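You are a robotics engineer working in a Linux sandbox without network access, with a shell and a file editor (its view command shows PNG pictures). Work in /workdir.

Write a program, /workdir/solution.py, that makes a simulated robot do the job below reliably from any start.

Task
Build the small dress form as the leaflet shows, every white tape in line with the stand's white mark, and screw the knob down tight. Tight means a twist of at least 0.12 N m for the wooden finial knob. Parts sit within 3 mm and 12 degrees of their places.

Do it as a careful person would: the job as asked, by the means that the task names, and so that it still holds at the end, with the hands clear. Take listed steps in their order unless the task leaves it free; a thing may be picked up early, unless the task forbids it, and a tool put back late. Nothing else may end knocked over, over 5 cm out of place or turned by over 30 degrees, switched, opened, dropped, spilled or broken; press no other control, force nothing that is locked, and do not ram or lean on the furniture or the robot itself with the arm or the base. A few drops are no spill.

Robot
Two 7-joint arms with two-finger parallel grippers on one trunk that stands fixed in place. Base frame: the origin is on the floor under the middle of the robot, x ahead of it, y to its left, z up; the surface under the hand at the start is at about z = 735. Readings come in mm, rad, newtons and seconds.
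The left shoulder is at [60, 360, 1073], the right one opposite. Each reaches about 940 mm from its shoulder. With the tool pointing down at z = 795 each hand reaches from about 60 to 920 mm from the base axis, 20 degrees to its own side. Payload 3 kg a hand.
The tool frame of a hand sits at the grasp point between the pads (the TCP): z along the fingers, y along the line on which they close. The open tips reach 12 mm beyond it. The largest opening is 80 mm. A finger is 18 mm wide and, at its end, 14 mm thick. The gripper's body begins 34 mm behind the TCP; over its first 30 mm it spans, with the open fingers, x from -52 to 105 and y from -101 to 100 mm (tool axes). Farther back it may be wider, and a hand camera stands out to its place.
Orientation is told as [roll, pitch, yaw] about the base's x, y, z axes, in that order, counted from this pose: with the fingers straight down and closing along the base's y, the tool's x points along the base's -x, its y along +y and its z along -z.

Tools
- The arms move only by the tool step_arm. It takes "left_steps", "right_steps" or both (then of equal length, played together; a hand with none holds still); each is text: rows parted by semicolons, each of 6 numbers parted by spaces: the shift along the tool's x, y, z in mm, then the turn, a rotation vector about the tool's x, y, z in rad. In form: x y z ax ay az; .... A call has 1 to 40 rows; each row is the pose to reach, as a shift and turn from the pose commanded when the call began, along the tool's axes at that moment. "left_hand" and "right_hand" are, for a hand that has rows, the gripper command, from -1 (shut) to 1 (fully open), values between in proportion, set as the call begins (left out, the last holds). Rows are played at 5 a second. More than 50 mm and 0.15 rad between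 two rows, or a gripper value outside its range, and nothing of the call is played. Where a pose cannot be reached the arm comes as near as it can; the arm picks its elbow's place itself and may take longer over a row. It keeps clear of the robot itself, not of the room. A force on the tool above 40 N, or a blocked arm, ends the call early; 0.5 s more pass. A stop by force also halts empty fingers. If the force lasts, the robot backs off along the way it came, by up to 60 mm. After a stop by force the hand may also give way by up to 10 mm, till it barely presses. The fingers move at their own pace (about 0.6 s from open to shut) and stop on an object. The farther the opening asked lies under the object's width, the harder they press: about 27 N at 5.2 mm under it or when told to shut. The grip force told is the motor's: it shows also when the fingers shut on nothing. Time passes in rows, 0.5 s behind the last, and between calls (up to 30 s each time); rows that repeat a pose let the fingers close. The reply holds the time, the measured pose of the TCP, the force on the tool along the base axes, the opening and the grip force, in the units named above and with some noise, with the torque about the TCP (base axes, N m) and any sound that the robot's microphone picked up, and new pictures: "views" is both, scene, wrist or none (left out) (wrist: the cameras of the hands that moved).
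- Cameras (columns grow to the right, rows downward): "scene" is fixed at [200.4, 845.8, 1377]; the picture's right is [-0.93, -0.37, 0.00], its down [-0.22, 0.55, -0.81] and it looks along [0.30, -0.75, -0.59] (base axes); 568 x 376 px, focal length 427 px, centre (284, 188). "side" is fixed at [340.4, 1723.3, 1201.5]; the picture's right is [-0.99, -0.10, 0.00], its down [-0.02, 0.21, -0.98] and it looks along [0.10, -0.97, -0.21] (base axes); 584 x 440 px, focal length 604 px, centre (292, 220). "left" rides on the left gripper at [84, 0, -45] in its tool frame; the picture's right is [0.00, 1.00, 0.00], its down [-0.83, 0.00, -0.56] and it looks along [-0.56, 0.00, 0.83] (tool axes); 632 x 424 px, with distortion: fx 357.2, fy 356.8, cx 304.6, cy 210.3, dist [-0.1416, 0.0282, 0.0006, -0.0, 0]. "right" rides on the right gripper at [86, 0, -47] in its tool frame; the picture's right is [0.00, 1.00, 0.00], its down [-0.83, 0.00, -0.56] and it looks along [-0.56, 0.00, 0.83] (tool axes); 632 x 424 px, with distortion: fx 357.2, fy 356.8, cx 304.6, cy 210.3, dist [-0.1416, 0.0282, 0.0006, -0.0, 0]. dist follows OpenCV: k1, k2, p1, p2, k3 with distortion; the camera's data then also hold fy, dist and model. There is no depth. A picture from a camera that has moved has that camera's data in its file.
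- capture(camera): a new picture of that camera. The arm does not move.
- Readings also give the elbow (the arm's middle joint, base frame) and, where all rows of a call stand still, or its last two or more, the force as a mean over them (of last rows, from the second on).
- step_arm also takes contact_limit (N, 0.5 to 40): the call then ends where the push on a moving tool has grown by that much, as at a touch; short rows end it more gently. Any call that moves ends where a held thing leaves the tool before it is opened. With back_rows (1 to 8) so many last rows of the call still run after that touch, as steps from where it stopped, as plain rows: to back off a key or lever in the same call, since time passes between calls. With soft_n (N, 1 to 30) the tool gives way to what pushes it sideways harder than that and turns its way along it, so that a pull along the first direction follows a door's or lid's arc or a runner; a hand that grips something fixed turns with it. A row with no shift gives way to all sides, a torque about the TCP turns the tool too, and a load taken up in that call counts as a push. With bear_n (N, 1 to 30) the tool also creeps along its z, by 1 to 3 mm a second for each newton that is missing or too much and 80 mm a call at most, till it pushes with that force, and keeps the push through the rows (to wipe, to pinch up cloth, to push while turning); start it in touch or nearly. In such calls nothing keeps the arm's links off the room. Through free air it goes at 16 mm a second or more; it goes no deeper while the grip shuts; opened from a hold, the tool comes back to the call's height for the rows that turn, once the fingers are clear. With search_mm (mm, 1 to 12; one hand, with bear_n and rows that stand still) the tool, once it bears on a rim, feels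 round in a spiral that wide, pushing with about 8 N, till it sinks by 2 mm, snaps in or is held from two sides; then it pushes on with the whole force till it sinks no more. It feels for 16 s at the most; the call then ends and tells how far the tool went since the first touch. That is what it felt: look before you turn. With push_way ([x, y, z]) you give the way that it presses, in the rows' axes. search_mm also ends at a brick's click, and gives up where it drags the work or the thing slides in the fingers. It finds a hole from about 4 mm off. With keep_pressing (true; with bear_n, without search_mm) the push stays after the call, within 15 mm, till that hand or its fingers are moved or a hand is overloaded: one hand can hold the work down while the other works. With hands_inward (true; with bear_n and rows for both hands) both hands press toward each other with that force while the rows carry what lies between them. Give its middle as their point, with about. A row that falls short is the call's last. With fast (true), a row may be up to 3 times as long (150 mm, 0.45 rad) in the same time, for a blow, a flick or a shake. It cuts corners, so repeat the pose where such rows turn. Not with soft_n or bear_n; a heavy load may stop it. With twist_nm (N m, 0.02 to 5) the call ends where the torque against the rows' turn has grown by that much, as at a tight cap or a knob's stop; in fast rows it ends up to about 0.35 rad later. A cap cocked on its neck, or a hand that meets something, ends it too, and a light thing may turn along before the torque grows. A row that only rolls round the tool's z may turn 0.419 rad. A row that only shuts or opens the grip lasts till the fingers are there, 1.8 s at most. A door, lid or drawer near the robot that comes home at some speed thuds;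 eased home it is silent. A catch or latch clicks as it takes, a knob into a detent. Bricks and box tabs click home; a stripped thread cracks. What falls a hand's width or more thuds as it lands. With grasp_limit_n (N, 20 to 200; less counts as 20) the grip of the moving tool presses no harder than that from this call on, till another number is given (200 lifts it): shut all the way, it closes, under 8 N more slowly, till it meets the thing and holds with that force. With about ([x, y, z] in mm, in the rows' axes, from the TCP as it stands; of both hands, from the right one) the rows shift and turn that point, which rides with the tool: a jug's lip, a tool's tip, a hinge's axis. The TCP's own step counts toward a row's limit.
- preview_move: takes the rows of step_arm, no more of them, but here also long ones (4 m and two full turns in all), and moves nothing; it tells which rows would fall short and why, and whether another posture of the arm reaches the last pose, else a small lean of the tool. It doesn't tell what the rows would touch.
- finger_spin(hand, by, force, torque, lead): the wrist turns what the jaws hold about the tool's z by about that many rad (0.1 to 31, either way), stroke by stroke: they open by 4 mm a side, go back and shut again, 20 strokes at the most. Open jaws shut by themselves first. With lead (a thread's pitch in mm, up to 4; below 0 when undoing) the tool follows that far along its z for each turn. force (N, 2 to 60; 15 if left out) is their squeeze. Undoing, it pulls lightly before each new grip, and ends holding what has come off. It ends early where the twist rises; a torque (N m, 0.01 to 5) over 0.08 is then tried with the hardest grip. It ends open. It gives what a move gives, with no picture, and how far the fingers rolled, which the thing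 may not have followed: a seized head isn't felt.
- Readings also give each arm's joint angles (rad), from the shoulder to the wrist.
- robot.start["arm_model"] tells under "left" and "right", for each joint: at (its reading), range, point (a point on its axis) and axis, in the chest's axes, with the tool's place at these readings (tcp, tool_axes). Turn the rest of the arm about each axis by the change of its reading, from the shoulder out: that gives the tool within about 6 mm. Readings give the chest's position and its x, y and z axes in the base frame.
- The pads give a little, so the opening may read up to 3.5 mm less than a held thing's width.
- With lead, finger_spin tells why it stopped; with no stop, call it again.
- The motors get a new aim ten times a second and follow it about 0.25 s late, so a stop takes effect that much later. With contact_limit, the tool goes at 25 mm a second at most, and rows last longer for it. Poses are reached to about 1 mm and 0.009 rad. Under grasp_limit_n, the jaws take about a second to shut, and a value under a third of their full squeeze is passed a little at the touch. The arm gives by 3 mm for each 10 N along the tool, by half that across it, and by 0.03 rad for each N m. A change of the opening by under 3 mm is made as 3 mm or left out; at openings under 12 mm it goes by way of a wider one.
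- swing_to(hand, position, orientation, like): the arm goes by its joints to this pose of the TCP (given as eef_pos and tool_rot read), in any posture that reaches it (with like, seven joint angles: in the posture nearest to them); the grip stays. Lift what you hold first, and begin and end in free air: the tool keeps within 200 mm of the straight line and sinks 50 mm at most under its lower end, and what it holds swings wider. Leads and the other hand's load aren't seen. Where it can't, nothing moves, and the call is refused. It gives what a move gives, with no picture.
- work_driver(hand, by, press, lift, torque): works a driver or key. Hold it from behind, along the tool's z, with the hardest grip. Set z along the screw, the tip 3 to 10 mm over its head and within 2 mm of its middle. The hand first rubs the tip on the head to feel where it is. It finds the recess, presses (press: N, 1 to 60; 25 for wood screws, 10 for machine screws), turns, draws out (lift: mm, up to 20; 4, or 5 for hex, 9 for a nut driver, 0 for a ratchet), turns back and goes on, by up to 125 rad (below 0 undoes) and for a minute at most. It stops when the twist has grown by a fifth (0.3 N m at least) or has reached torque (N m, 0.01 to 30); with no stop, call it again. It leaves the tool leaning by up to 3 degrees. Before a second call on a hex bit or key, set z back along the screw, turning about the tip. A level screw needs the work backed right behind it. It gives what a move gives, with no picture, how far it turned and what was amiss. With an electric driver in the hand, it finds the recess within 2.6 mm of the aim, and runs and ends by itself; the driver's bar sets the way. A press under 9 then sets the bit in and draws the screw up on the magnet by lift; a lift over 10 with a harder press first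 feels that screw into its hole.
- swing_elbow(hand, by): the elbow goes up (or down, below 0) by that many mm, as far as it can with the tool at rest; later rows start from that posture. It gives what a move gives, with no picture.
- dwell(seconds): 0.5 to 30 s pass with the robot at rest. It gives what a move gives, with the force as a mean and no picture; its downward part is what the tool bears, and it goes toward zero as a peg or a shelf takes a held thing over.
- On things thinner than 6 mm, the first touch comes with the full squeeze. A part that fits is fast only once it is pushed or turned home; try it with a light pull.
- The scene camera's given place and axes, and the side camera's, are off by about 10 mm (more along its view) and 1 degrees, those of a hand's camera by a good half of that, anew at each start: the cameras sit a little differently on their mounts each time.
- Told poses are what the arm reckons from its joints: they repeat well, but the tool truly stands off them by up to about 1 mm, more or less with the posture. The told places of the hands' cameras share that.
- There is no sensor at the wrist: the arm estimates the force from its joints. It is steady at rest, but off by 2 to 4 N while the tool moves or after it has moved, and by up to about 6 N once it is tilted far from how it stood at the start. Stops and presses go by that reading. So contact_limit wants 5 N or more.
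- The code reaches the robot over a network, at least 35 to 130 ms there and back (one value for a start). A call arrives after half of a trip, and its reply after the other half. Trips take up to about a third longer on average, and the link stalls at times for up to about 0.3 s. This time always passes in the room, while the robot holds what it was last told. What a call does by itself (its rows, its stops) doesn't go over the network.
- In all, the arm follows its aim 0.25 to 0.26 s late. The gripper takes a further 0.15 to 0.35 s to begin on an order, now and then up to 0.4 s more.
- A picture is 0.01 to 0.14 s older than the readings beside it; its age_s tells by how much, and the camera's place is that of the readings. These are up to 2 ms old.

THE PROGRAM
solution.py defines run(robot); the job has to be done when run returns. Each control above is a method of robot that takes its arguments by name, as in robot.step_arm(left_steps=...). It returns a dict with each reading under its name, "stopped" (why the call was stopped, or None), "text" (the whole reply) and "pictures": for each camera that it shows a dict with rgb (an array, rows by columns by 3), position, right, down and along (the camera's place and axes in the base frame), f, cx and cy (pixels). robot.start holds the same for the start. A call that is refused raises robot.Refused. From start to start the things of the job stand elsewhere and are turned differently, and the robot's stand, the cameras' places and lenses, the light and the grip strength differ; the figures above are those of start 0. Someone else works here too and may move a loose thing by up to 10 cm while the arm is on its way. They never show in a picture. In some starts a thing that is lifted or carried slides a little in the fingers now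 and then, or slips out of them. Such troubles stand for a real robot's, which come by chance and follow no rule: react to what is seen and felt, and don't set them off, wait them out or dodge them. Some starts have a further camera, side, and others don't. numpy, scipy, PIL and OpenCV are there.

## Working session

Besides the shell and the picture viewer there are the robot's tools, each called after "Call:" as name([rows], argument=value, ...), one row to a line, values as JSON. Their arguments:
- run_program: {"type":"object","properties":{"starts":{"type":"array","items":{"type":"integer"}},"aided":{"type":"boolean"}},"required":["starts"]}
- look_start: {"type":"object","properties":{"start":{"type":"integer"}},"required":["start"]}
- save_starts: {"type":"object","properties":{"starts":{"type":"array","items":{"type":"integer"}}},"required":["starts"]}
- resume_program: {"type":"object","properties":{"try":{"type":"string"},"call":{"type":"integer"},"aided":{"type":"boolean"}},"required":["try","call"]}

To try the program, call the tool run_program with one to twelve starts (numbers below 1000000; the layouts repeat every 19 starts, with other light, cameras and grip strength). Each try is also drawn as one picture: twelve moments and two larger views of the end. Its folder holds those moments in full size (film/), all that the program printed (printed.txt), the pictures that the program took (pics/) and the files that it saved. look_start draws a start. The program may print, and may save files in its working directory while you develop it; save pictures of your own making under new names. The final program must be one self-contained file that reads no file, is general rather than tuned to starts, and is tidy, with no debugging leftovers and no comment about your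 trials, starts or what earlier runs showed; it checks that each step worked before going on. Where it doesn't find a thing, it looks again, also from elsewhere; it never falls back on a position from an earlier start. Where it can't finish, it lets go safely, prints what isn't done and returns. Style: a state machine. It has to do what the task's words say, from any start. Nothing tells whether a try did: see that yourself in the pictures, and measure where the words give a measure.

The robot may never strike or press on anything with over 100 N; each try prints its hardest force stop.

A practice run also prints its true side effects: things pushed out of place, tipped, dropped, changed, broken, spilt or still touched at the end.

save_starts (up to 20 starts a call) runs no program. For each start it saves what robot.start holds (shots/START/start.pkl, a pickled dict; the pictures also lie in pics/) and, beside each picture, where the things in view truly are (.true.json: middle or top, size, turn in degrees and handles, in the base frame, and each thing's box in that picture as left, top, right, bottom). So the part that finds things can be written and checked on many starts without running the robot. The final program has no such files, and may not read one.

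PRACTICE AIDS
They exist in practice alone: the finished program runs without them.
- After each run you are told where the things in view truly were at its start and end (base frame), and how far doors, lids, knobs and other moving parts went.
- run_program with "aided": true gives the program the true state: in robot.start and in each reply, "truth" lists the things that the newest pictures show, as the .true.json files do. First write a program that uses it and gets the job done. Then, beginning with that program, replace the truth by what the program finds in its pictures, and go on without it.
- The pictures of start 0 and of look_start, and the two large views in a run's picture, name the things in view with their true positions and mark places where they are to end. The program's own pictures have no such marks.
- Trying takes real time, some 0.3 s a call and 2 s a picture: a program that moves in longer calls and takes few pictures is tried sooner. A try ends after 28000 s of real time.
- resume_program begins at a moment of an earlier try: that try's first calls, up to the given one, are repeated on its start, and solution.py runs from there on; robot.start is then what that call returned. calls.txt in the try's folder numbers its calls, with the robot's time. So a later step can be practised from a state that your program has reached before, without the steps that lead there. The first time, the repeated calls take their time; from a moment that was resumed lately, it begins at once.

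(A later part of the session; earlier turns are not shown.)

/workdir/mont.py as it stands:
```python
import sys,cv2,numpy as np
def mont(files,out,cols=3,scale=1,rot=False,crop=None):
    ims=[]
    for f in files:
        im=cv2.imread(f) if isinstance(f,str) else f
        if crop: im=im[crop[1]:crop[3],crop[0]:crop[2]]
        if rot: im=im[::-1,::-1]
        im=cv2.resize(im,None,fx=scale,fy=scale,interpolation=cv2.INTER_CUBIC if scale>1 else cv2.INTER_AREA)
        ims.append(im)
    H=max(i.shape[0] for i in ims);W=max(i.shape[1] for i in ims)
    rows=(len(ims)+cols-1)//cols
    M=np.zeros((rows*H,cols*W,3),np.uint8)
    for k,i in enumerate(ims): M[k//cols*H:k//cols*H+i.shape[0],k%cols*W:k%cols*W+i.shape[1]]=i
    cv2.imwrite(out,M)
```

View /workdir/tmp/a.png

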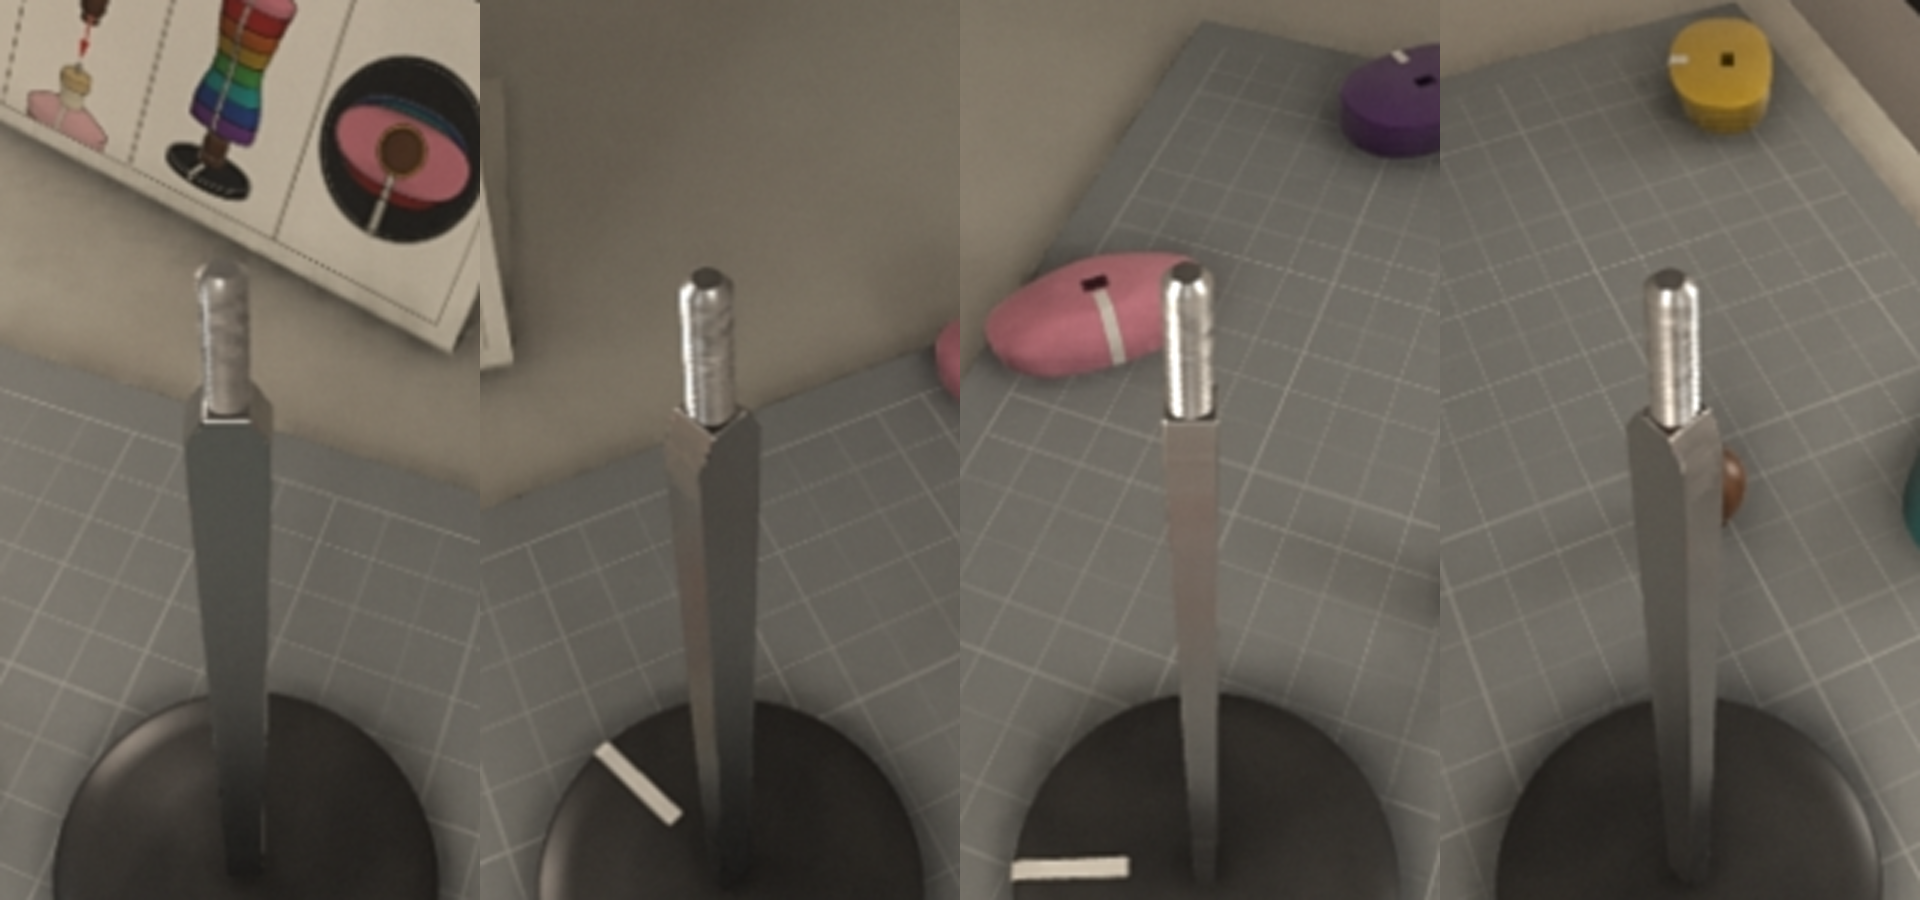

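View /workdir/tmp/b.png

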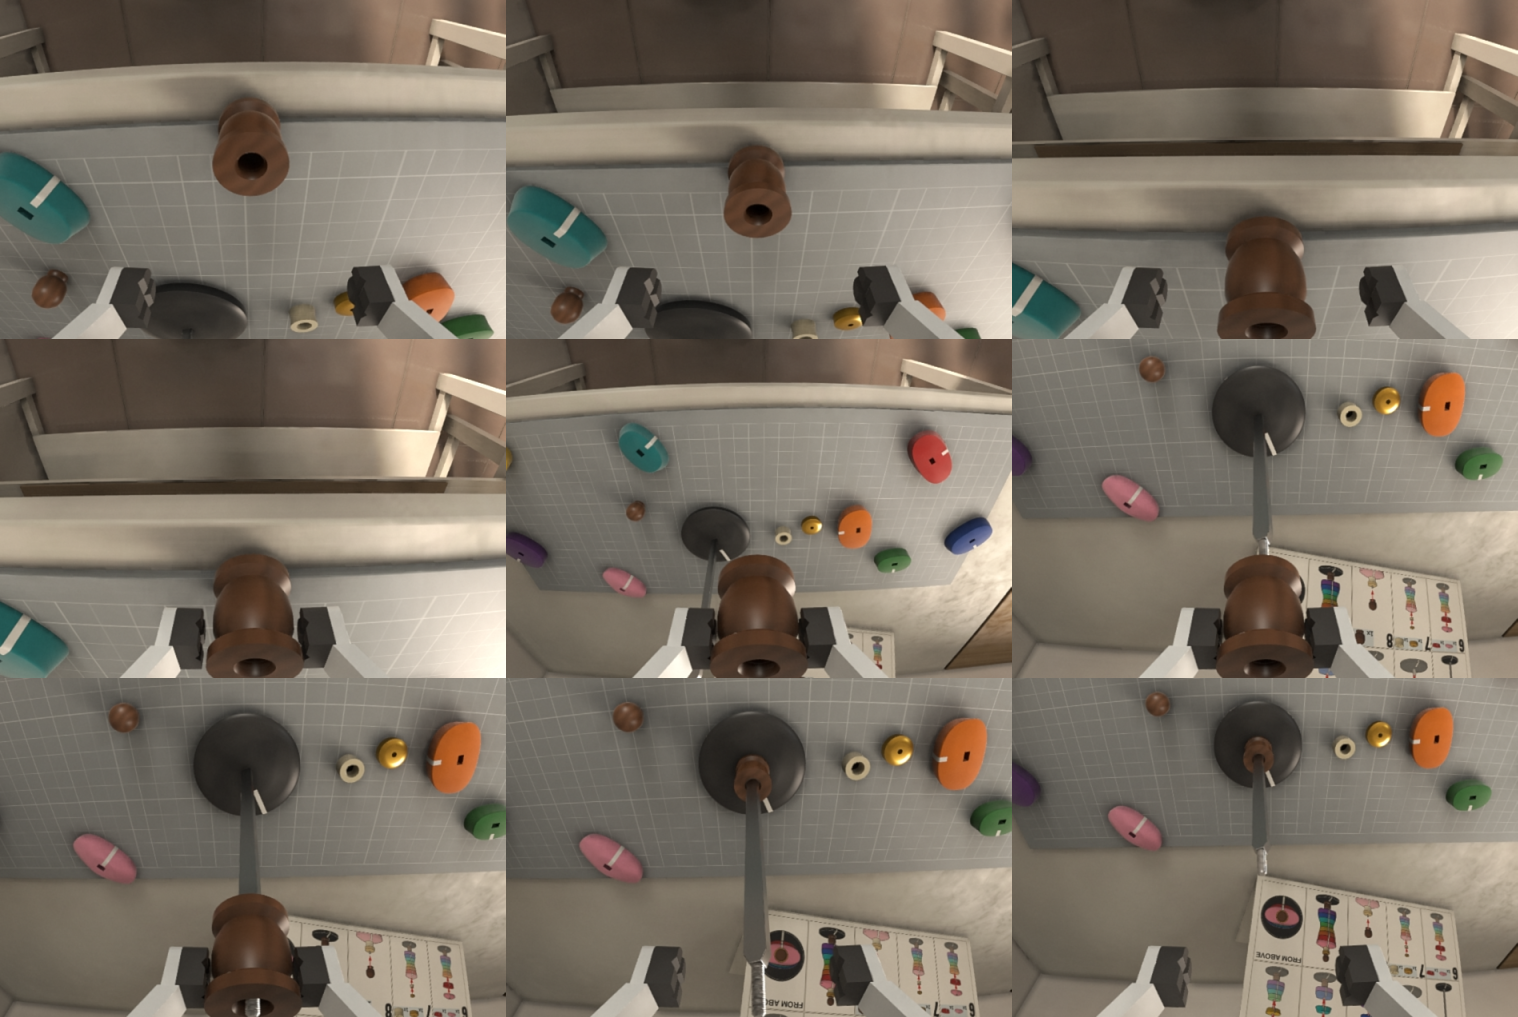

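```bash
cd /workdir; cat > cam0.py <<'EOF'
import numpy as np, cv2, pickle
from scipy.spatial.transform import Rotation as Rot
R0=np.diag([-1.,1.,-1.])
def rot_of(rpy): return Rot.from_euler('xyz',rpy).as_matrix()@R0
def load(f,h):
    d=pickle.load(open(f,'rb')); return d, d['pictures'][h]
def proj(p,X,C=None,R=None):
    if R is None: R=np.c_[p['right'],p['down'],p['along']]
    if C is None: C=p['position']
    c=(X-C)@R; x=c[...,0]/c[...,2]; y=c[...,1]/c[...,2]
    k1,k2,p1,p2,k3=p.get('dist',[0]*5); r2=x*x+y*y; g=1+r2*(k1+r2*(k2+r2*k3))
    xd=x*g+2*p1*x*y+p2*(r2+2*x*x); yd=y*g+p1*(r2+2*y*y)+2*p2*x*y
    return np.stack([p['f']*xd+p['cx'],p.get('fy',p['f'])*yd+p['cy']],-1)
def ortho(p,x0,x1,y0,y1,z=741,s=2):
    X,Y=np.meshgrid(np.arange(x0,x1,1/s),np.arange(y0,y1,1/s),indexing='ij')
    uv=proj(p,np.stack([X,Y,X*0+z],-1)).astype(np.float32)
    return cv2.remap(p['rgb'],uv[...,0],uv[...,1],cv2.INTER_CUBIC)
EOF
python3 -c "
from cam0 import *
from mont import mont
ims=[]
for f in ['002_start0/orange','002_start0/cap','003_start0/rod_0','003_start0/rod_3']:
    d,p=load('runs/'+f+'.pkl','left'); ims.append(ortho(p,380,700,-60,400)[:,:,::-1].copy())
    print(d.keys()); 
    break
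for f in ['002_start0/cap','003_start0/rod_0','003_start0/rod_3']:
    d,p=load('runs/'+f+'.pkl','left'); ims.append(ortho(p,380,700,-60,400)[:,:,::-1].copy())
    R=rot_of(d['left_tool_rot']); print(R.T@(p['position']-d['left_eef_pos']), (R.T@np.c_[p['right'],p['down'],p['along']]).round(4).tolist(),p['age_s'])
mont(ims,'tmp/a.png',2,1)
import pickle
for s in [0,1,2,3,4,5]:
    d=pickle.load(open(f'shots/{s}/start.pkl','rb'))
    for h in ['left','right']:
        p=d['pictures'][h];R=rot_of(d[h+'_tool_rot']); print(s,h,(R.T@(p['position']-d[h+'_eef_pos'])).round(1),(R.T@p['along']).round(3),p['f'],p['fy'],p['cx'],p['cy'],p['dist'])
"
```

```text
dict_keys(['stopped', 'text', 'taken', 'truth', 'pictures'])Traceback (most recent call last):
  File "<string>", line 11, in <module>
    R=rot_of(d['left_tool_rot']); print(R.T@(p['position']-d['left_eef_pos']), (R.T@np.c_[p['right'],p['down'],p['along']]).round(4).tolist(),p['age_s'])
             ~^^^^^^^^^^^^^^^^^
KeyError: 'left_tool_rot'
```

View /workdir/tmp/a.png

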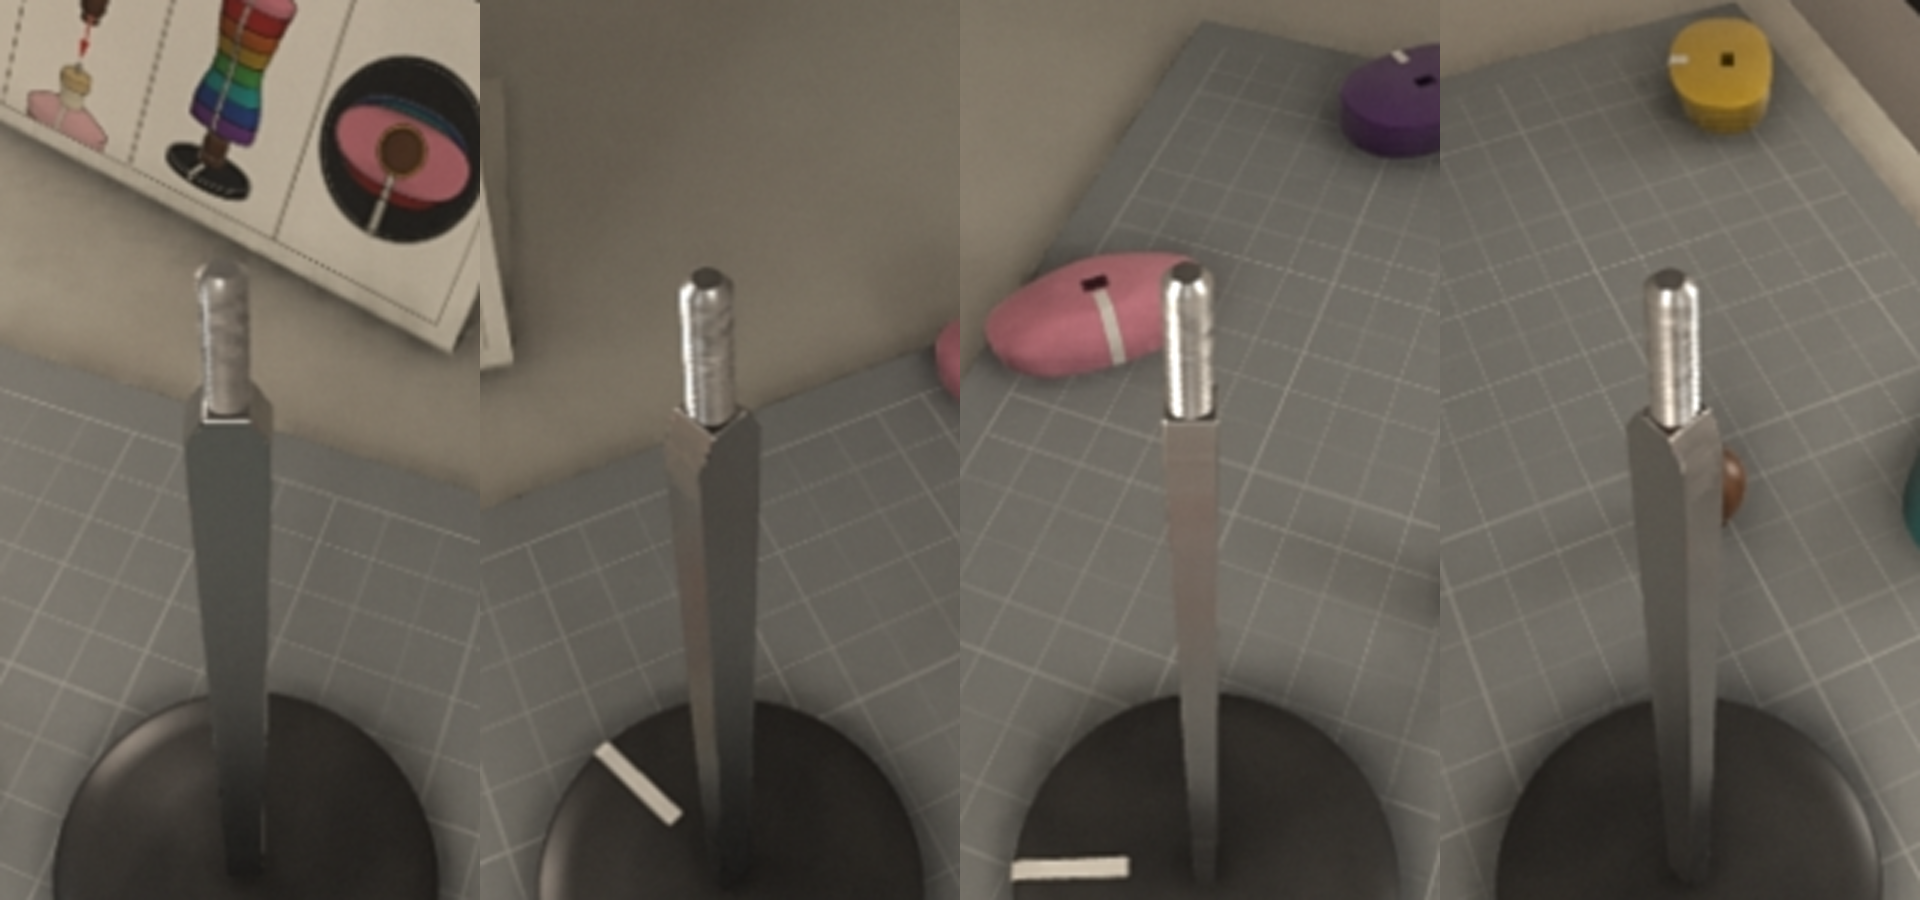

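```bash
cd /workdir; cat > lib0.py <<'EOF'
import numpy as np, cv2, pickle
from scipy.spatial.transform import Rotation as Rot
R0=np.diag([-1.,1.,-1.])
def rot_of(rpy): return Rot.from_euler('xyz',rpy).as_matrix()@R0
def yawR(deg,pitch=0): return rot_of([0,np.radians(pitch),np.radians(deg)])
class B:
    def __init__(s,robot):
        s.r=robot; s.last=dict(robot.start); s.n=0
        s.cmd={h:s.pose(h) for h in ('left','right')}
    def upd(s,rep):
        s.last.update(rep); return rep
    def pose(s,h): return np.array(s.last[h+'_eef_pos'],float), rot_of(s.last[h+'_tool_rot'])
    def rows(s,h,p,R,step=45,astep=0.14):
        p0,Rc=s.cmd[h]
        d=Rc.T@(np.array(p,float)-p0); w=Rot.from_matrix(Rc.T@R).as_rotvec()
        n=int(max(1,np.ceil(np.linalg.norm(d)/step),np.ceil(np.linalg.norm(w)/astep)))
        return [np.r_[d,w]*(i+1)/n for i in range(n)]
    def txt(s,rows): return '; '.join(' '.join('%.5f'%v for v in r) for r in rows)
    def go(s,h,p,R,step=45,hold=0,**kw):
        rows=s.rows(h,p,R,step); rows+= [rows[-1]]*hold
        rep=s.upd(s.r.step_arm(**{h+'_steps':s.txt(rows)},**kw))
        q,Rq=s.pose(h)
        s.cmd[h]=(np.array(p,float),R) if not rep['stopped'] else (q,Rq)
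        print('go',h,np.round(p,1),'err',np.round(q-p,2),np.round(Rot.from_matrix(Rq@R.T).as_rotvec(),4),'F',rep[h+'_wrist_force'],'T',rep[h+'_wrist_torque'],'w',rep[h+'_width'],'stop',rep['stopped'],'t',rep['time'],'q',rep[h+'_joint angles'],[l for l in rep['text'].split('\n') if 'heard' in l])
        return rep
    def shot(s,c,name):
        rep=s.upd(s.r.capture(camera=c))
        p=rep['pictures'][c]
        d=dict(s.last); d['pictures']={c:p}
        pickle.dump(d,open(name+'.pkl','wb'))
        return p
EOF
cat lib0.py > solution.py; cat >> solution.py <<'EOF'
def run(robot):
    b=B(robot)
    T={t['name']:t for t in robot.start['truth']}
    h='left'
    R=yawR(0)
    b.go('right',[400,-350,1080],R)
    b.go(h,[450,250,1060],R)
    for i in range(3):
        b.go(h,[450,250,1060],R,hold=2)
    for i in range(3):
        rep=b.upd(robot.dwell(seconds=1)); print(b.pose(h)[0],rep[h+'_tool_rot'])
    for i in range(4): b.go(h,[450,250,1058-2*i],R)
    for i in range(4): b.go(h,[450+0.3*i,250,1050],R)
    for i in range(3):
        b.go(h,[450,250,1050],R); b.go(h,[450,250,1020],R,step=5)
    sides={'left':['orange','red','blue','green','neck cap','felt neck','column'],'right':['purple','yellow','teal','pink','knob']}
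    for h in sides:
        for n in sides[h]:
            t=[v for k,v in T.items() if (k.startswith(n) or (n in k and n not in('red',)))][0]
            c=np.array(t['centre'])
            near=np.hypot(c[0]-506,c[1]-8)<200
            p,Rc=b.cmd[h]
            b.go(h,[p[0],p[1],1040],Rc)
            b.go(h,[c[0],c[1],1040],yawR(0))
            yaws=[0,70,0,-70] if not near else [0,40,0,-40]
            for i,yaw in enumerate(yaws):
                R=yawR(yaw)
                z=c[2]+(60 if i!=2 else 150)
                off=R@np.array([-15 if i!=2 else 40,0,0.])
                if near: z+=30
                b.go(h,np.r_[c[:2],z]+off,R,hold=1); b.shot(h,'%s_%d'%(n.replace(' ',''),i))
        p,Rc=b.cmd[h]
        b.go(h,[p[0],p[1],1040],Rc)
        b.go(h,[400,350 if h=='left' else -350,1080],yawR(0))
EOF
```

```text
(no output)
```

Call:
run_program(starts=[0], aided=true)

```text
start 0: the program ran to its end; ended at 186 s after 146 calls; force stops 0; side effects: none; picture: runs/004_start0/film.png
truly, at the start (base frame, mm): iron dress form stand middle [506.0, 8.0, 869.0], turned 112.0 degrees; turned column middle [304.0, 66.0, 761.0], turned 7.0 degrees; purple felt slice middle [539.0, -356.0, 751.0], turned 49.0 degrees; blue felt slice middle [514.0, 455.0, 751.0], turned 132.0 degrees; teal felt slice middle [352.0, -81.0, 751.0], turned -143.0 degrees; green felt slice middle [566.0, 321.0, 751.0], turned 99.0 degrees; yellow felt slice middle [349.0, -325.0, 751.0], turned 66.0 degrees; orange felt slice middle [487.0, 231.0, 751.0], turned 9.0 degrees; red felt slice middle [361.0, 323.0, 751.0], turned -137.0 degrees; pink felt slice middle [626.0, -179.0, 752.0], turned -137.0 degrees; cream felt neck middle [504.0, 118.0, 749.0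], turned -4.0 degrees; brass neck cap middle [487.0, 162.0, 746.0], turned -101.0 degrees; wooden finial knob middle [449.0, -110.0, 756.0], turned -5.0 degrees; dress form project board middle [482.0, 45.0, 738.0], turned -89.0 degrees; dress form leaflet middle [870.0, 186.0, 868.0], turned -105.0 degrees
truly, at the end (base frame, mm): iron dress form stand middle [506.0, 8.0, 869.0], turned 112.0 degrees; turned column middle [304.0, 66.0, 761.0], turned 7.0 degrees; purple felt slice middle [539.0, -356.0, 751.0], turned 49.0 degrees; blue felt slice middle [514.0, 455.0, 751.0], turned 132.0 degrees; teal felt slice middle [352.0, -81.0, 751.0], turned -143.0 degrees; green felt slice middle [566.0, 321.0, 751.0], turned 99.0 degrees; yellow felt slice middle [349.0, -325.0, 751.0], turned 66.0 degrees; orange felt slice middle [487.0, 231.0, 751.0], turned 9.0 degrees; red felt slice middle [361.0, 323.0, 751.0], turned -137.0 degrees; pink felt slice middle [626.0, -179.0, 752.0], turned -137.0 degrees; cream felt neck middle [504.0, 118.0, 749.0], turned -4.0 degrees; brass neck cap middle [487.0, 162.0, 746.0], turned -101.0 degrees; wooden finial knob middle [449.0, -110.0, 756.0], turned -5.0 degrees
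 161.2 q [-1.595, -0.857, 1.614, 1.864, 0.883, 1.358, -0.271] []
go right [ 641. -179.  812.] err [-4.2 17.3 -5.4] [0.0019 0.005  0.051 ] F [-5.0, -2.7, -2.7] T [0.05, -0.58, -0.02] w 80.2 stop None t 163.2 q [-1.815, -1.098, 2.025, 1.883, 1.196, 1.038, -0.391] []
go right [ 631.1 -164.9  812. ] err [-4.83 16.6  -4.9 ] [0.0006 0.0051 0.0503] F [-3.6, 0.2, -1.0] T [-0.22, -0.42, 0.01] w 80.2 stop None t 165.8 q [-1.843, -0.979, 2.124, 1.915, 1.077, 0.935, -1.55] []
go right [ 586. -179.  902.] err [-4.3 14.7 -4.9] [0.002 0.002 0.049] F [-3.5, -1.2, -0.3] T [0.03, -0.3, -0.03] w 80.2 stop None t 168.5 q [-1.546, -0.946, 1.791, 2.107, 1.093, 1.105, -0.374] []
go right [ 631.1 -193.1  812. ] err [-3.83 16.2  -5.  ] [-0.0018  0.0047  0.0507] F [-3.9, -1.6, -1.2] T [0.14, -0.4, 0.06] w 80.2 stop None t 171.1 q [-1.749, -1.199, 1.927, 1.929, 1.312, 1.129, 0.763] []
go right [ 631.1 -193.1 1040. ] err [-2.63 16.5  -3.9 ] [-0.0011  0.0028  0.0517] F [-1.1, -2.1, -1.8] T [0.05, -0.19, -0.08] w 80.2 stop None t 173.0 q [-1.62, -0.976, 1.548, 1.852, 0.988, 1.435, 0.873] []
go right [ 449. -110. 1040.] err [-6.9  7.7 -4. ] [-0.0031  0.0049  0.05  ] F [-2.1, -1.8, -1.6] T [0.06, -0.28, -0.04] w 80.2 stop None t 175.5 q [-0.853, -0.895, 1.253, 2.334, 0.871, 1.316, -0.113] []
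go right [ 464. -110.  846.] err [-7.5  8.3 -4.4] [-0.0021  0.0049  0.05  ] F [-3.2, -0.5, -0.4] T [-0.01, -0.39, -0.01] w 80.2 stop None t 177.2 q [-1.18, -0.916, 1.827, 2.379, 1.222, 0.956, -0.269] []
go right [ 460.5 -100.4  846. ] err [-7.79  7.96 -4.2 ] [0.0004 0.0071 0.0529] F [-3.0, -0.9, -0.1] T [-0.05, -0.35, -0.04] w 80.2 stop None t 179.1 q [-1.197, -0.831, 1.868, 2.379, 1.157, 0.888, -0.918] []
go right [ 409. -110.  936.] err [-6.8  5.8 -4.4] [0.0038 0.0071 0.051 ] F [-2.3, -0.1, 1.0] T [-0.14, -0.21, -0.1] w 80.2 stop None t 180.9 q [-0.796, -0.895, 1.447, 2.529, 1.058, 1.103, -0.154] []
go right [ 460.5 -119.6  846. ] err [-6.49  7.84 -4.8 ] [-0.0039  0.0095  0.0512] F [-2.3, -0.2, -1.6] T [-0.09, -0.13, -0.02] w 80.2 stop None t 182.8 q [-1.154, -0.998, 1.787, 2.396, 1.286, 1.031, 0.386] []
go right [ 460.5 -119.6 1040. ] err [-5.99  8.04 -4.3 ] [0.0003 0.0036 0.0511] F [-2.8, -1.1, -1.0] T [-0.01, -0.29, -0.06] w 80.2 stop None t 184.5 q [-0.929, -0.96, 1.267, 2.314, 0.925, 1.365, 0.52] []
go right [ 400 -350 1080] err [ 5.9  6.  -4.4] [0.002  0.0001 0.054 ] F [-3.9, -0.6, 0.0] T [-0.18, -0.48, -0.09] w 80.2 stop None t 186.2 q [-0.831, -0.894, 0.752, 2.625, 0.586, 1.306, -0.527] []
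```

```bash
cd /workdir; python3 - <<'EOF'
import re
for l in open('runs/004_start0/printed.txt'):
    l=l.strip()
    if l.startswith('go'):
        l=re.sub(r'\s+',' ',l); l=re.sub(r' F .* stop','',l); print(l.replace('None','').replace('[]',''))
    else: print(l)
EOF
```

```text
go right [ 400 -350 1080] err [-0.3 0.3 -0.1] [ 0.002 -0.002 0.001]  t 1.4 q [0.059, -0.672, -0.026, 2.672, -0.016, 1.14, 0.042] 
go left [ 450 250 1060] err [-0.2 0.4 -0.5] [-0.002 -0.003 0.004]  t 2.4 q [0.162, -0.428, 0.106, 2.541, 0.052, 1.023, 0.234] 
go left [ 450 250 1060] err [-0.2 0.1 -0.3] [0. 0. 0.002]  t 3.5 q [0.162, -0.426, 0.106, 2.538, 0.052, 1.026, 0.236] 
go left [ 450 250 1060] err [-0.2 0.1 -0.3] [0. 0. 0.002]  t 4.7 q [0.162, -0.426, 0.106, 2.538, 0.052, 1.026, 0.236] 
go left [ 450 250 1060] err [-0.2 0.1 -0.3] [0. 0. 0.002]  t 5.9 q [0.162, -0.426, 0.106, 2.538, 0.052, 1.026, 0.236] 
[ 449.8  250.1 1059.7] [0.0, 0.0, 0.002]
[ 449.8  250.1 1059.7] [0.0, 0.0, 0.002]
[ 449.8  250.1 1059.7] [0.0, 0.0, 0.002]
go left [ 450 250 1058] err [-0.2 0. 0.3] [0. 0. 0.002]  t 11.4 q [0.162, -0.424, 0.108, 2.539, 0.052, 1.023, 0.234] 
go left [ 450 250 1056] err [-0.3 0.2 0.2] [0. 0. 0.002]  t 12.1 q [0.162, -0.421, 0.108, 2.543, 0.052, 1.018, 0.236] 
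go left [ 450 250 1054] err [-0.3 0.1 0.3] [0. 0. 0.002]  t 12.9 q [0.162, -0.419, 0.108, 2.546, 0.052, 1.011, 0.236] 
go left [ 450 250 1052] err [-0.3 0.1 0. ] [0. 0. 0.002]  t 13.7 q [0.162, -0.415, 0.108, 2.55, 0.052, 1.005, 0.236] 
go left [ 450. 250. 1050.] err [-0.3 0.1 -0.1] [0. 0. 0.002]  t 14.5 q [0.162, -0.414, 0.108, 2.553, 0.052, 1.0, 0.236] 
go left [ 450.3 250. 1050. ] err [-0.6 0.1 0. ] [0. 0. 0.002]  t 15.2 q [0.162, -0.414, 0.108, 2.553, 0.052, 1.0, 0.236] 
go left [ 450.6 250. 1050. ] err [0.2 0.4 0.3] [0. 0. 0.002]  t 16.0 q [0.161, -0.41, 0.108, 2.552, 0.051, 0.998, 0.234] 
go left [ 450.9 250. 1050. ] err [-0.2 0.4 0.4] [0. 0. 0.002]  t 16.8 q [0.161, -0.412, 0.108, 2.552, 0.051, 0.998, 0.234] 
go left [ 450 250 1050] err [-0.2 -0.1 0.2] [ 0. -0.002 0.002]  t 17.6 q [0.162, -0.414, 0.108, 2.553, 0.052, 1.0, 0.236] 
go left [ 450 250 1020] err [-0.5 0. -0.2] [0. 0. 0.002]  t 19.3 q [0.161, -0.37, 0.113, 2.601, 0.052, 0.909, 0.237] 
go left [ 450 250 1050] err [0. 0. 0.2] [ 0. -0.002 0.002]  t 20.1 q [0.161, -0.415, 0.11, 2.555, 0.052, 0.998, 0.236] 
go left [ 450 250 1020] err [-0.2 0. -0.1] [0. 0. 0.002]  t 21.9 q [0.161, -0.37, 0.113, 2.601, 0.052, 0.911, 0.236] 
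go left [ 450 250 1050] err [0.1 0. 0.2] [ 0. -0.002 0.002]  t 22.6 q [0.161, -0.414, 0.11, 2.553, 0.052, 0.998, 0.234] 
go left [ 450 250 1020] err [-0.1 0. 0.2] [0. 0. 0.002]  t 24.4 q [0.159, -0.37, 0.115, 2.599, 0.052, 0.911, 0.236] 
go left [ 450. 250. 1040.] err [ 0.1 0.2 -0.5] [0. 0. 0.002]  t 25.2 q [0.159, -0.4, 0.112, 2.571, 0.052, 0.969, 0.234] 
go left [ 487. 231. 1040.] err [ 0.4 -0.3 0.3] [0.002 0.002 0.002]  t 26.0 q [0.159, -0.265, 0.131, 2.443, 0.04, 0.963, 0.264] 
go left [502. 231. 811.] err [-0.1 -0.4 -0.1] [0. 0. 0.002]  t 27.9 q [0.162, 0.286, 0.106, 2.52, -0.093, 0.339, 0.354] 
go left [492.1 245.1 811. ] err [-0.03 0.3 0.1 ] [ 0. 0. -0.0017]  t 30.6 q [0.398, 0.262, -0.12, 2.564, 0.098, 0.319, 1.408] 
go left [447. 231. 901.] err [-0.2 -0.3 0. ] [ 0.002 -0.003 0. ]  t 33.3 q [0.344, -0.096, -0.023, 2.7, -0.009, 0.534, 0.33] 
go left [492.1 216.9 811. ] err [ 0.17 -0.3 -0.4 ] [-0.0005 -0.0044 -0.0033]  t 35.9 q [0.253, 0.276, 0.058, 2.539, -0.052, 0.323, -0.867] 
go left [ 492.1 216.9 1040. ] err [-0.43 0.2 -0.3 ] [-0.0011 -0.0057 -0.0013]  t 37.8 q [0.236, -0.244, 0.082, 2.426, 0.024, 0.953, -0.923] 
go left [ 361. 323. 1040.] err [ 0.1 0.3 -0.5] [ 0.003 -0.003 0.002]  t 40.1 q [-0.005, -0.782, 0.127, 2.841, 0.098, 1.075, 0.042] 
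go left [376. 323. 811.] err [ 0. 0.4 -0.2] [ 0.002 -0. -0.002]  t 42.1 q [-0.072, 0.035, 0.173, 2.962, -0.051, 0.147, 0.152] 
go left [366.1 337.1 811. ] err [0.27 0.1 0.2 ] [ 0.0038 -0.0014 -0.0017]  t 44.8 q [-0.01, 0.014, 0.077, 2.997, -0.038, 0.131, 1.323] 
go left [321. 323. 901.] err [ 0.2 -0.5 -0.4] [-0.001 0. 0. ]  t 47.7 q [-0.761, -1.169, 1.267, 3.032, 1.227, 1.206, -0.649] 
go left [366.1 308.9 811. ] err [ 0.07 -0.6 0.2 ] [ 0.0032 -0.0031 -0.0003]  t 50.4 q [-1.166, -0.894, 1.751, 2.847, 1.506, 0.873, -2.005] 
go left [ 366.1 308.9 1040. ] err [-0.23 -0.3 -0.4 ] [ 0.0014 -0.0038 -0.0003]  t 52.2 q [-0.84, -1.18, 0.89, 2.756, 0.812, 1.433, -1.761] 
go left [ 514. 455. 1040.] err [ 0.2 -0.1 0.1] [-0.004 0.002 0.002]  t 54.8 q [-1.679, -0.939, 1.253, 2.318, 0.902, 1.356, -0.881] 
go left [529. 455. 811.] err [-0.2 0. -0.1] [-0.002 0.002 0. ]  t 56.7 q [-2.005, -1.009, 1.895, 2.344, 1.335, 0.974, -1.04] 
go left [519.1 469.1 811. ] err [ 0.17 -0.2 -0.1 ] [ 0.0018 -0.0038 -0.0017]  t 59.4 q [-1.991, -1.084, 1.857, 2.363, 1.398, 1.035, 0.126] 
go left [474. 455. 901.] err [ 0. 0.4 -0.2] [-0.004 0.002 0.001]  t 62.1 q [-1.709, -0.892, 1.545, 2.546, 1.129, 1.042, -0.998] 
go left [519.1 440.9 811. ] err [ 0.27 -0. 0.3 ] [-0.0044 0.0005 -0.0003]  t 64.7 q [-2.046, -0.798, 1.99, 2.396, 1.196, 0.784, -2.192] 
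go left [ 519.1 440.9 1040. ] err [-0.73 -0.2 0.2 ] [-0.0047 -0.0017 0.0017]  t 66.6 q [-1.566, -0.763, 1.236, 2.334, 0.77, 1.23, -1.977] 
go left [ 566. 321. 1040.] err [-0.4 -0.8 -0.4] [ 0. -0.003 0.003]  t 69.0 q [-1.576, -1.052, 1.335, 2.169, 1.018, 1.457, -0.632] 
go left [581. 321. 811.] err [-0.1 0.5 -0.3] [ 0. -0.001 0.001]  t 71.0 q [-1.784, -1.192, 1.852, 2.196, 1.408, 1.131, -0.745] 
go left [571.1 335.1 811. ] err [-0.03 -0.1 0.2 ] [0. 0. 0.0003]  t 73.7 q [-1.768, -1.244, 1.82, 2.229, 1.449, 1.18, 0.433] 
go left [526. 321. 901.] err [ 0.3 0.1 -0.2] [-0.003 0. -0.005]  t 76.3 q [-1.538, -1.059, 1.595, 2.398, 1.225, 1.19, -0.724] 
go left [571.1 306.9 811. ] err [ 0.37 -0.2 0.2 ] [ 0.0019 0.0007 -0.0023]  t 79.0 q [-1.784, -1.045, 1.916, 2.229, 1.309, 1.002, -1.922] 
go left [ 571.1 306.9 1040. ] err [-0.23 -0.2 -0.3 ] [0. 0. 0.0017]  t 80.8 q [-1.529, -0.901, 1.377, 2.161, 0.908, 1.347, -1.759] 
go left [ 487. 162. 1040.] err [-0.2 0.2 0. ] [0. 0. 0.003]  t 83.2 q [-1.18, -1.246, 1.241, 2.269, 1.112, 1.6, -0.365] 
go left [502. 162. 836.] err [ 0.3 -0.1 0.1] [0.002 0. 0. ]  t 85.0 q [-1.281, -1.346, 1.705, 2.327, 1.496, 1.319, -0.442] 
go left [498.5 171.6 836. ] err [ 0.01 -0.24 0. ] [ 0.005 0.0003 -0.0001]  t 86.8 q [-1.276, -1.358, 1.702, 2.349, 1.504, 1.326, 0.237] 
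go left [447. 162. 926.] err [-0.2 0.3 0.3] [ 0. -0.003 0. ]  t 88.7 q [-1.045, -1.283, 1.456, 2.487, 1.306, 1.408, -0.386] 
go left [498.5 152.4 836. ] err [-0.69 -0.06 -0.1 ] [-0.0036 0.0004 -0.0039]  t 90.5 q [-1.272, -1.265, 1.731, 2.328, 1.454, 1.25, -1.117] 
go left [ 498.5 152.4 1040. ] err [-0.59 -0.06 0.2 ] [-0.0047 -0.0025 0.0001]  t 92.2 q [-1.18, -1.168, 1.274, 2.234, 1.08, 1.539, -1.026] 
go left [ 504. 118. 1040.] err [-0.3 -0.6 -0.3] [0.005 0. 0. ]  t 93.8 q [-1.218, -1.269, 1.283, 2.154, 1.157, 1.634, -0.286] 
go left [519. 118. 839.] err [-0.1 0.2 0.5] [ 0.003 -0. -0.003]  t 95.5 q [-1.295, -1.401, 1.691, 2.211, 1.503, 1.374, -0.351] 
go left [515.5 127.6 839. ] err [-0.39 -0.54 0.5 ] [ 0.0049 -0.0011 -0.0041]  t 97.4 q [-1.286, -1.405, 1.688, 2.238, 1.508, 1.375, 0.33] 
go left [464. 118. 929.] err [ 0.1 -0.3 0.2] [-0.002 -0.004 -0. ]  t 99.3 q [-1.08, -1.323, 1.473, 2.367, 1.332, 1.459, -0.307] 
go left [515.5 108.4 839. ] err [ 0.21 0.44 -0.1 ] [-0.001 -0.0043 -0.0019]  t 101.1 q [-1.285, -1.339, 1.719, 2.211, 1.47, 1.311, -1.026] 
go left [ 515.5 108.4 1040. ] err [-0.39 -0.36 0.1 ] [ 0.0015 -0.0013 0.0001]  t 102.8 q [-1.232, -1.204, 1.318, 2.112, 1.127, 1.585, -0.951] 
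go left [ 304. 66. 1040.] err [-0.6 0.6 -0.5] [-0.004 -0.005 0.002]  t 104.8 q [-0.508, -1.333, 1.101, 2.538, 1.054, 1.621, 0.028] 
go left [319. 66. 821.] err [-0.2 -0.1 -0.3] [-0.003 0. -0.002]  t 106.6 q [-0.625, -1.351, 1.721, 2.611, 1.59, 1.306, -0.084] 
go left [309.1 80.1 821. ] err [ 0.47 -0.4 -0.1 ] [ 0.0018 -0.0038 0.0033]  t 109.2 q [-0.585, -1.333, 1.723, 2.662, 1.592, 1.286, 1.136] 
go left [264. 66. 911.] err [-0.1 -0.3 -0.3] [ 0. 0. -0.002]  t 111.9 q [-0.321, -1.203, 1.412, 2.731, 1.278, 1.297, 0.099] 
go left [309.1 51.9 821. ] err [-0.43 0.2 0. ] [0.0005 0.0044 0.0017]  t 114.5 q [-0.641, -1.1, 1.758, 2.599, 1.464, 1.08, -1.246] 
go left [ 309.1 51.9 1040. ] err [-0.13 0.2 0.3 ] [-0.0012 -0.0026 0.0017]  t 116.2 q [-0.431, -1.126, 1.11, 2.51, 0.951, 1.457, -1.091] 
go left [ 400 350 1080] err [-0.4 0. 0.1] [-0. 0.002 0.003]  t 118.6 q [-1.047, -1.091, 0.862, 2.606, 0.744, 1.47, -0.644] 
go right [ 400. -350. 1040.] err [-0.2 0.4 0. ] [-0. 0.002 0.002]  t 119.3 q [0.058, -0.625, -0.026, 2.745, -0.017, 1.023, 0.044] 
go right [ 539. -356. 1040.] err [-0.7 -0.5 0.3] [-0. 0.005 0.002]  t 120.7 q [0.054, -0.168, -0.045, 2.344, -0.009, 0.97, 0.012] 
go right [ 554. -356. 811.] err [-0.7 -0.2 0.3] [-0. 0.002 0.001]  t 122.7 q [0.045, 0.344, -0.033, 2.41, 0.028, 0.389, -0.014] 
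go right [ 544.1 -341.9 811. ] err [ 0.27 -0.3 -0.3 ] [-0.0012 0.0026 0.0003]  t 125.4 q [-0.185, 0.337, 0.195, 2.436, -0.178, 0.382, -1.056] 
go right [ 499. -356. 901.] err [ 0.1 -0.1 -0.5] [ 0.002 -0.002 -0.002]  t 128.0 q [-0.091, -0.014, 0.099, 2.601, 0.005, 0.553, 0.007] 
go right [ 544.1 -370.1 811. ] err [-0.03 -0.7 -0.2 ] [ 0. 0. -0.0003]  t 130.7 q [0.028, 0.328, -0.044, 2.442, 0.038, 0.372, 1.173] 
go right [ 544.1 -370.1 1040. ] err [-0.13 -0.4 -0.2 ] [-0.0019 -0.0007 0.0017]  t 132.5 q [0.04, -0.155, -0.059, 2.332, -0.012, 0.963, 1.208] 
go right [ 349. -325. 1040.] err [ 0.1 -0.2 -1.1] [ 0. -0.007 0. ]  t 134.9 q [0.25, -0.838, -0.129, 2.875, -0.11, 1.096, 0.213] 
go right [ 364. -325. 811.] err [ 0.1 -0.4 0.1] [ 0.002 -0.004 -0.005]  t 136.9 q [0.309, 0.012, -0.19, 3.002, 0.023, 0.124, 0.103] 
go right [ 354.1 -310.9 811. ] err [-0.23 -0.1 0.4 ] [ 0.0021 -0.0029 0.0003]  t 139.5 q [0.305, -0.003, -0.14, 3.025, 0.009, 0.117, -1.065] 
go right [ 309. -325. 901.] err [ 4. 0.3 -3.4] [-0.0041 0.0049 0.049 ]  t 143.3 q [-0.852, -1.724, 1.459, 3.032, 1.47, 1.735, -0.791] 
go right [ 354.1 -339.1 811. ] err [ 4.17 2.7 -3.9 ] [0.0002 0.0076 0.0537]  t 146.0 q [-1.129, -1.382, 1.775, 2.875, 1.714, 1.342, 0.307] 
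go right [ 354.1 -339.1 1040. ] err [ 5.07 2.6 -4. ] [0.001 0.0058 0.0537]  t 147.8 q [-1.119, -1.457, 0.97, 2.749, 0.967, 1.684, 0.372] 
go right [ 352. -81. 1040.] err [-7.7 3.3 -3.9] [-0.0022 0.009 0.047 ]  t 150.2 q [-0.663, -1.312, 1.141, 2.477, 1.075, 1.627, -0.115] 
go right [367. -81. 841.] err [-9.2 3.7 -3.5] [0.0018 0.0071 0.054 ]  t 152.0 q [-0.756, -1.347, 1.676, 2.559, 1.532, 1.333, -0.209] 
go right [363.5 -71.4 841. ] err [-8.99 2.76 -3.4 ] [-0.0024 0.0072 0.0509]  t 153.8 q [-0.745, -1.34, 1.677, 2.546, 1.524, 1.326, -0.88] 
go right [312. -81. 931.] err [-8.4 0.6 -3.8] [-0.002 -0. 0.049]  t 155.7 q [-0.496, -1.375, 1.386, 2.676, 1.316, 1.477, -0.086] 
go right [363.5 -90.6 841. ] err [-8.39 3.54 -4.1 ] [-0.0036 0.0067 0.0471]  t 157.6 q [-0.74, -1.401, 1.669, 2.581, 1.559, 1.382, 0.482] 
go right [ 363.5 -90.6 1040. ] err [-7.89 3.04 -3.9 ] [0.0003 0.0036 0.0491]  t 159.2 q [-0.688, -1.285, 1.143, 2.478, 1.063, 1.597, 0.555] 
go right [ 626. -179. 1040.] err [-3.7 16.5 -4.6] [-0.0003 0.011 0.051 ]  t 161.2 q [-1.595, -0.857, 1.614, 1.864, 0.883, 1.358, -0.271] 
go right [ 641. -179. 812.] err [-4.2 17.3 -5.4] [0.0019 0.005 0.051 ]  t 163.2 q [-1.815, -1.098, 2.025, 1.883, 1.196, 1.038, -0.391] 
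go right [ 631.1 -164.9 812. ] err [-4.83 16.6 -4.9 ] [0.0006 0.0051 0.0503]  t 165.8 q [-1.843, -0.979, 2.124, 1.915, 1.077, 0.935, -1.55] 
go right [ 586. -179. 902.] err [-4.3 14.7 -4.9] [0.002 0.002 0.049]  t 168.5 q [-1.546, -0.946, 1.791, 2.107, 1.093, 1.105, -0.374] 
go right [ 631.1 -193.1 812. ] err [-3.83 16.2 -5. ] [-0.0018 0.0047 0.0507]  t 171.1 q [-1.749, -1.199, 1.927, 1.929, 1.312, 1.129, 0.763] 
go right [ 631.1 -193.1 1040. ] err [-2.63 16.5 -3.9 ] [-0.0011 0.0028 0.0517]  t 173.0 q [-1.62, -0.976, 1.548, 1.852, 0.988, 1.435, 0.873] 
go right [ 449. -110. 1040.] err [-6.9 7.7 -4. ] [-0.0031 0.0049 0.05 ]  t 175.5 q [-0.853, -0.895, 1.253, 2.334, 0.871, 1.316, -0.113] 
go right [ 464. -110. 846.] err [-7.5 8.3 -4.4] [-0.0021 0.0049 0.05 ]  t 177.2 q [-1.18, -0.916, 1.827, 2.379, 1.222, 0.956, -0.269] 
go right [ 460.5 -100.4 846. ] err [-7.79 7.96 -4.2 ] [0.0004 0.0071 0.0529]  t 179.1 q [-1.197, -0.831, 1.868, 2.379, 1.157, 0.888, -0.918] 
go right [ 409. -110. 936.] err [-6.8 5.8 -4.4] [0.0038 0.0071 0.051 ]  t 180.9 q [-0.796, -0.895, 1.447, 2.529, 1.058, 1.103, -0.154] 
go right [ 460.5 -119.6 846. ] err [-6.49 7.84 -4.8 ] [-0.0039 0.0095 0.0512]  t 182.8 q [-1.154, -0.998, 1.787, 2.396, 1.286, 1.031, 0.386] 
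go right [ 460.5 -119.6 1040. ] err [-5.99 8.04 -4.3 ] [0.0003 0.0036 0.0511]  t 184.5 q [-0.929, -0.96, 1.267, 2.314, 0.925, 1.365, 0.52] 
go right [ 400 -350 1080] err [ 5.9 6. -4.4] [0.002 0.0001 0.054 ]  t 186.2 q [-0.831, -0.894, 0.752, 2.625, 0.586, 1.306, -0.527] 
```

```bash
cd /workdir; python3 -c "
from cam0 import *
from mont import mont
ims=[]
for f in ['orange_0','orange_1','orange_2','neckcap_2']:
    d,p=load('runs/004_start0/'+f+'.pkl','left'); ims.append(ortho(p,380,700,0,440)[:,:,::-1].copy())
    R=rot_of(d['left_tool_rot']); print((R.T@(p['position']-d['left_eef_pos'])).round(2), (R.T@np.c_[p['right'],p['down'],p['along']]).round(4).tolist(),p['age_s'])
mont(ims,'tmp/a.png',2,1)
import pickle
for s in [0,1,2,3,4,5]:
    d=pickle.load(open(f'shots/{s}/start.pkl','rb'))
    for h in ['left','right']:
        p=d['pictures'][h];R=rot_of(d[h+'_tool_rot']); print(s,h,(R.T@(p['position']-d[h+'_eef_pos'])).round(1),(R.T@p['along']).round(3),p['f'],p['fy'],p['cx'],p['cy'],p['dist'])
"
```

```text
[ 8.43e+01 -3.00e-02 -4.52e+01] [[-0.0007, -0.8266, -0.5627], [1.0, -0.0006, -0.0001], [-0.0002, -0.5627, 0.8266]] 0.042
[ 84.37  -0.21 -45.3 ] [[-0.0007, -0.8266, -0.5627], [1.0, -0.0006, -0.0006], [0.0002, -0.5627, 0.8267]] 0.022
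[ 8.406e+01 -1.000e-02 -4.515e+01] [[0.0007, -0.8264, -0.5632], [1.0, 0.0011, -0.0004], [0.001, -0.5632, 0.8264]] 0.045
[ 84.07  -0.1  -45.05] [[-0.0002, -0.8269, -0.5623], [1.0, 0.0003, -0.0008], [0.0008, -0.5623, 0.8269]] 0.047
0 left [ 84.3  -0.  -45.3] [-0.563 -0.     0.826] 357.2 356.8 304.6 210.3 [-0.1416  0.0282  0.0006 -0.      0.    ]
0 right [ 86.5  -0.8 -47.2] [-0.563 -0.     0.826] 357.2 356.8 304.6 210.3 [-0.1416  0.0282  0.0006 -0.      0.    ]
1 left [ 85.7  -0.1 -47.2] [-0.562  0.     0.827] 357.2 356.8 304.6 210.3 [-0.1416  0.0282  0.0006 -0.      0.    ]
1 right [ 85.2  -0.9 -47.3] [-0.562  0.     0.827] 357.2 356.8 304.6 210.3 [-0.1416  0.0282  0.0006 -0.      0.    ]
2 left [ 85.9  -0.2 -47. ] [-0.563  0.     0.827] 357.2 356.8 304.6 210.3 [-0.1416  0.0282  0.0006 -0.      0.    ]
2 right [ 86.9   0.4 -47.6] [-0.562 -0.     0.827] 357.2 356.8 304.6 210.3 [-0.1416  0.0282  0.0006 -0.      0.    ]
3 left [ 85.6   0.1 -46.9] [-0.562 -0.003  0.827] 357.2 356.8 304.6 210.3 [-0.1416  0.0282  0.0006 -0.      0.    ]
3 right [ 85.4   0.9 -47.4] [-0.562 -0.003  0.827] 357.2 356.8 304.6 210.3 [-0.1416  0.0282  0.0006 -0.      0.    ]
4 left [ 85.8  -0.  -47.1] [-0.562 -0.     0.827] 357.2 356.8 304.6 210.3 [-0.1416  0.0282  0.0006 -0.      0.    ]
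4 right [ 85.7   0.8 -47.5] [-0.563  0.002  0.826] 357.2 356.8 304.6 210.3 [-0.1416  0.0282  0.0006 -0.      0.    ]
5 left [ 85.8  -0.1 -47.1] [-0.561  0.     0.828] 357.2 356.8 304.6 210.3 [-0.1416  0.0282  0.0006 -0.      0.    ]
5 right [ 86.7  -0.2 -47.5] [-0.562 -0.     0.827] 357.2 356.8 304.6 210.3 [-0.1416  0.0282  0.0006 -0.      0.    ]
```

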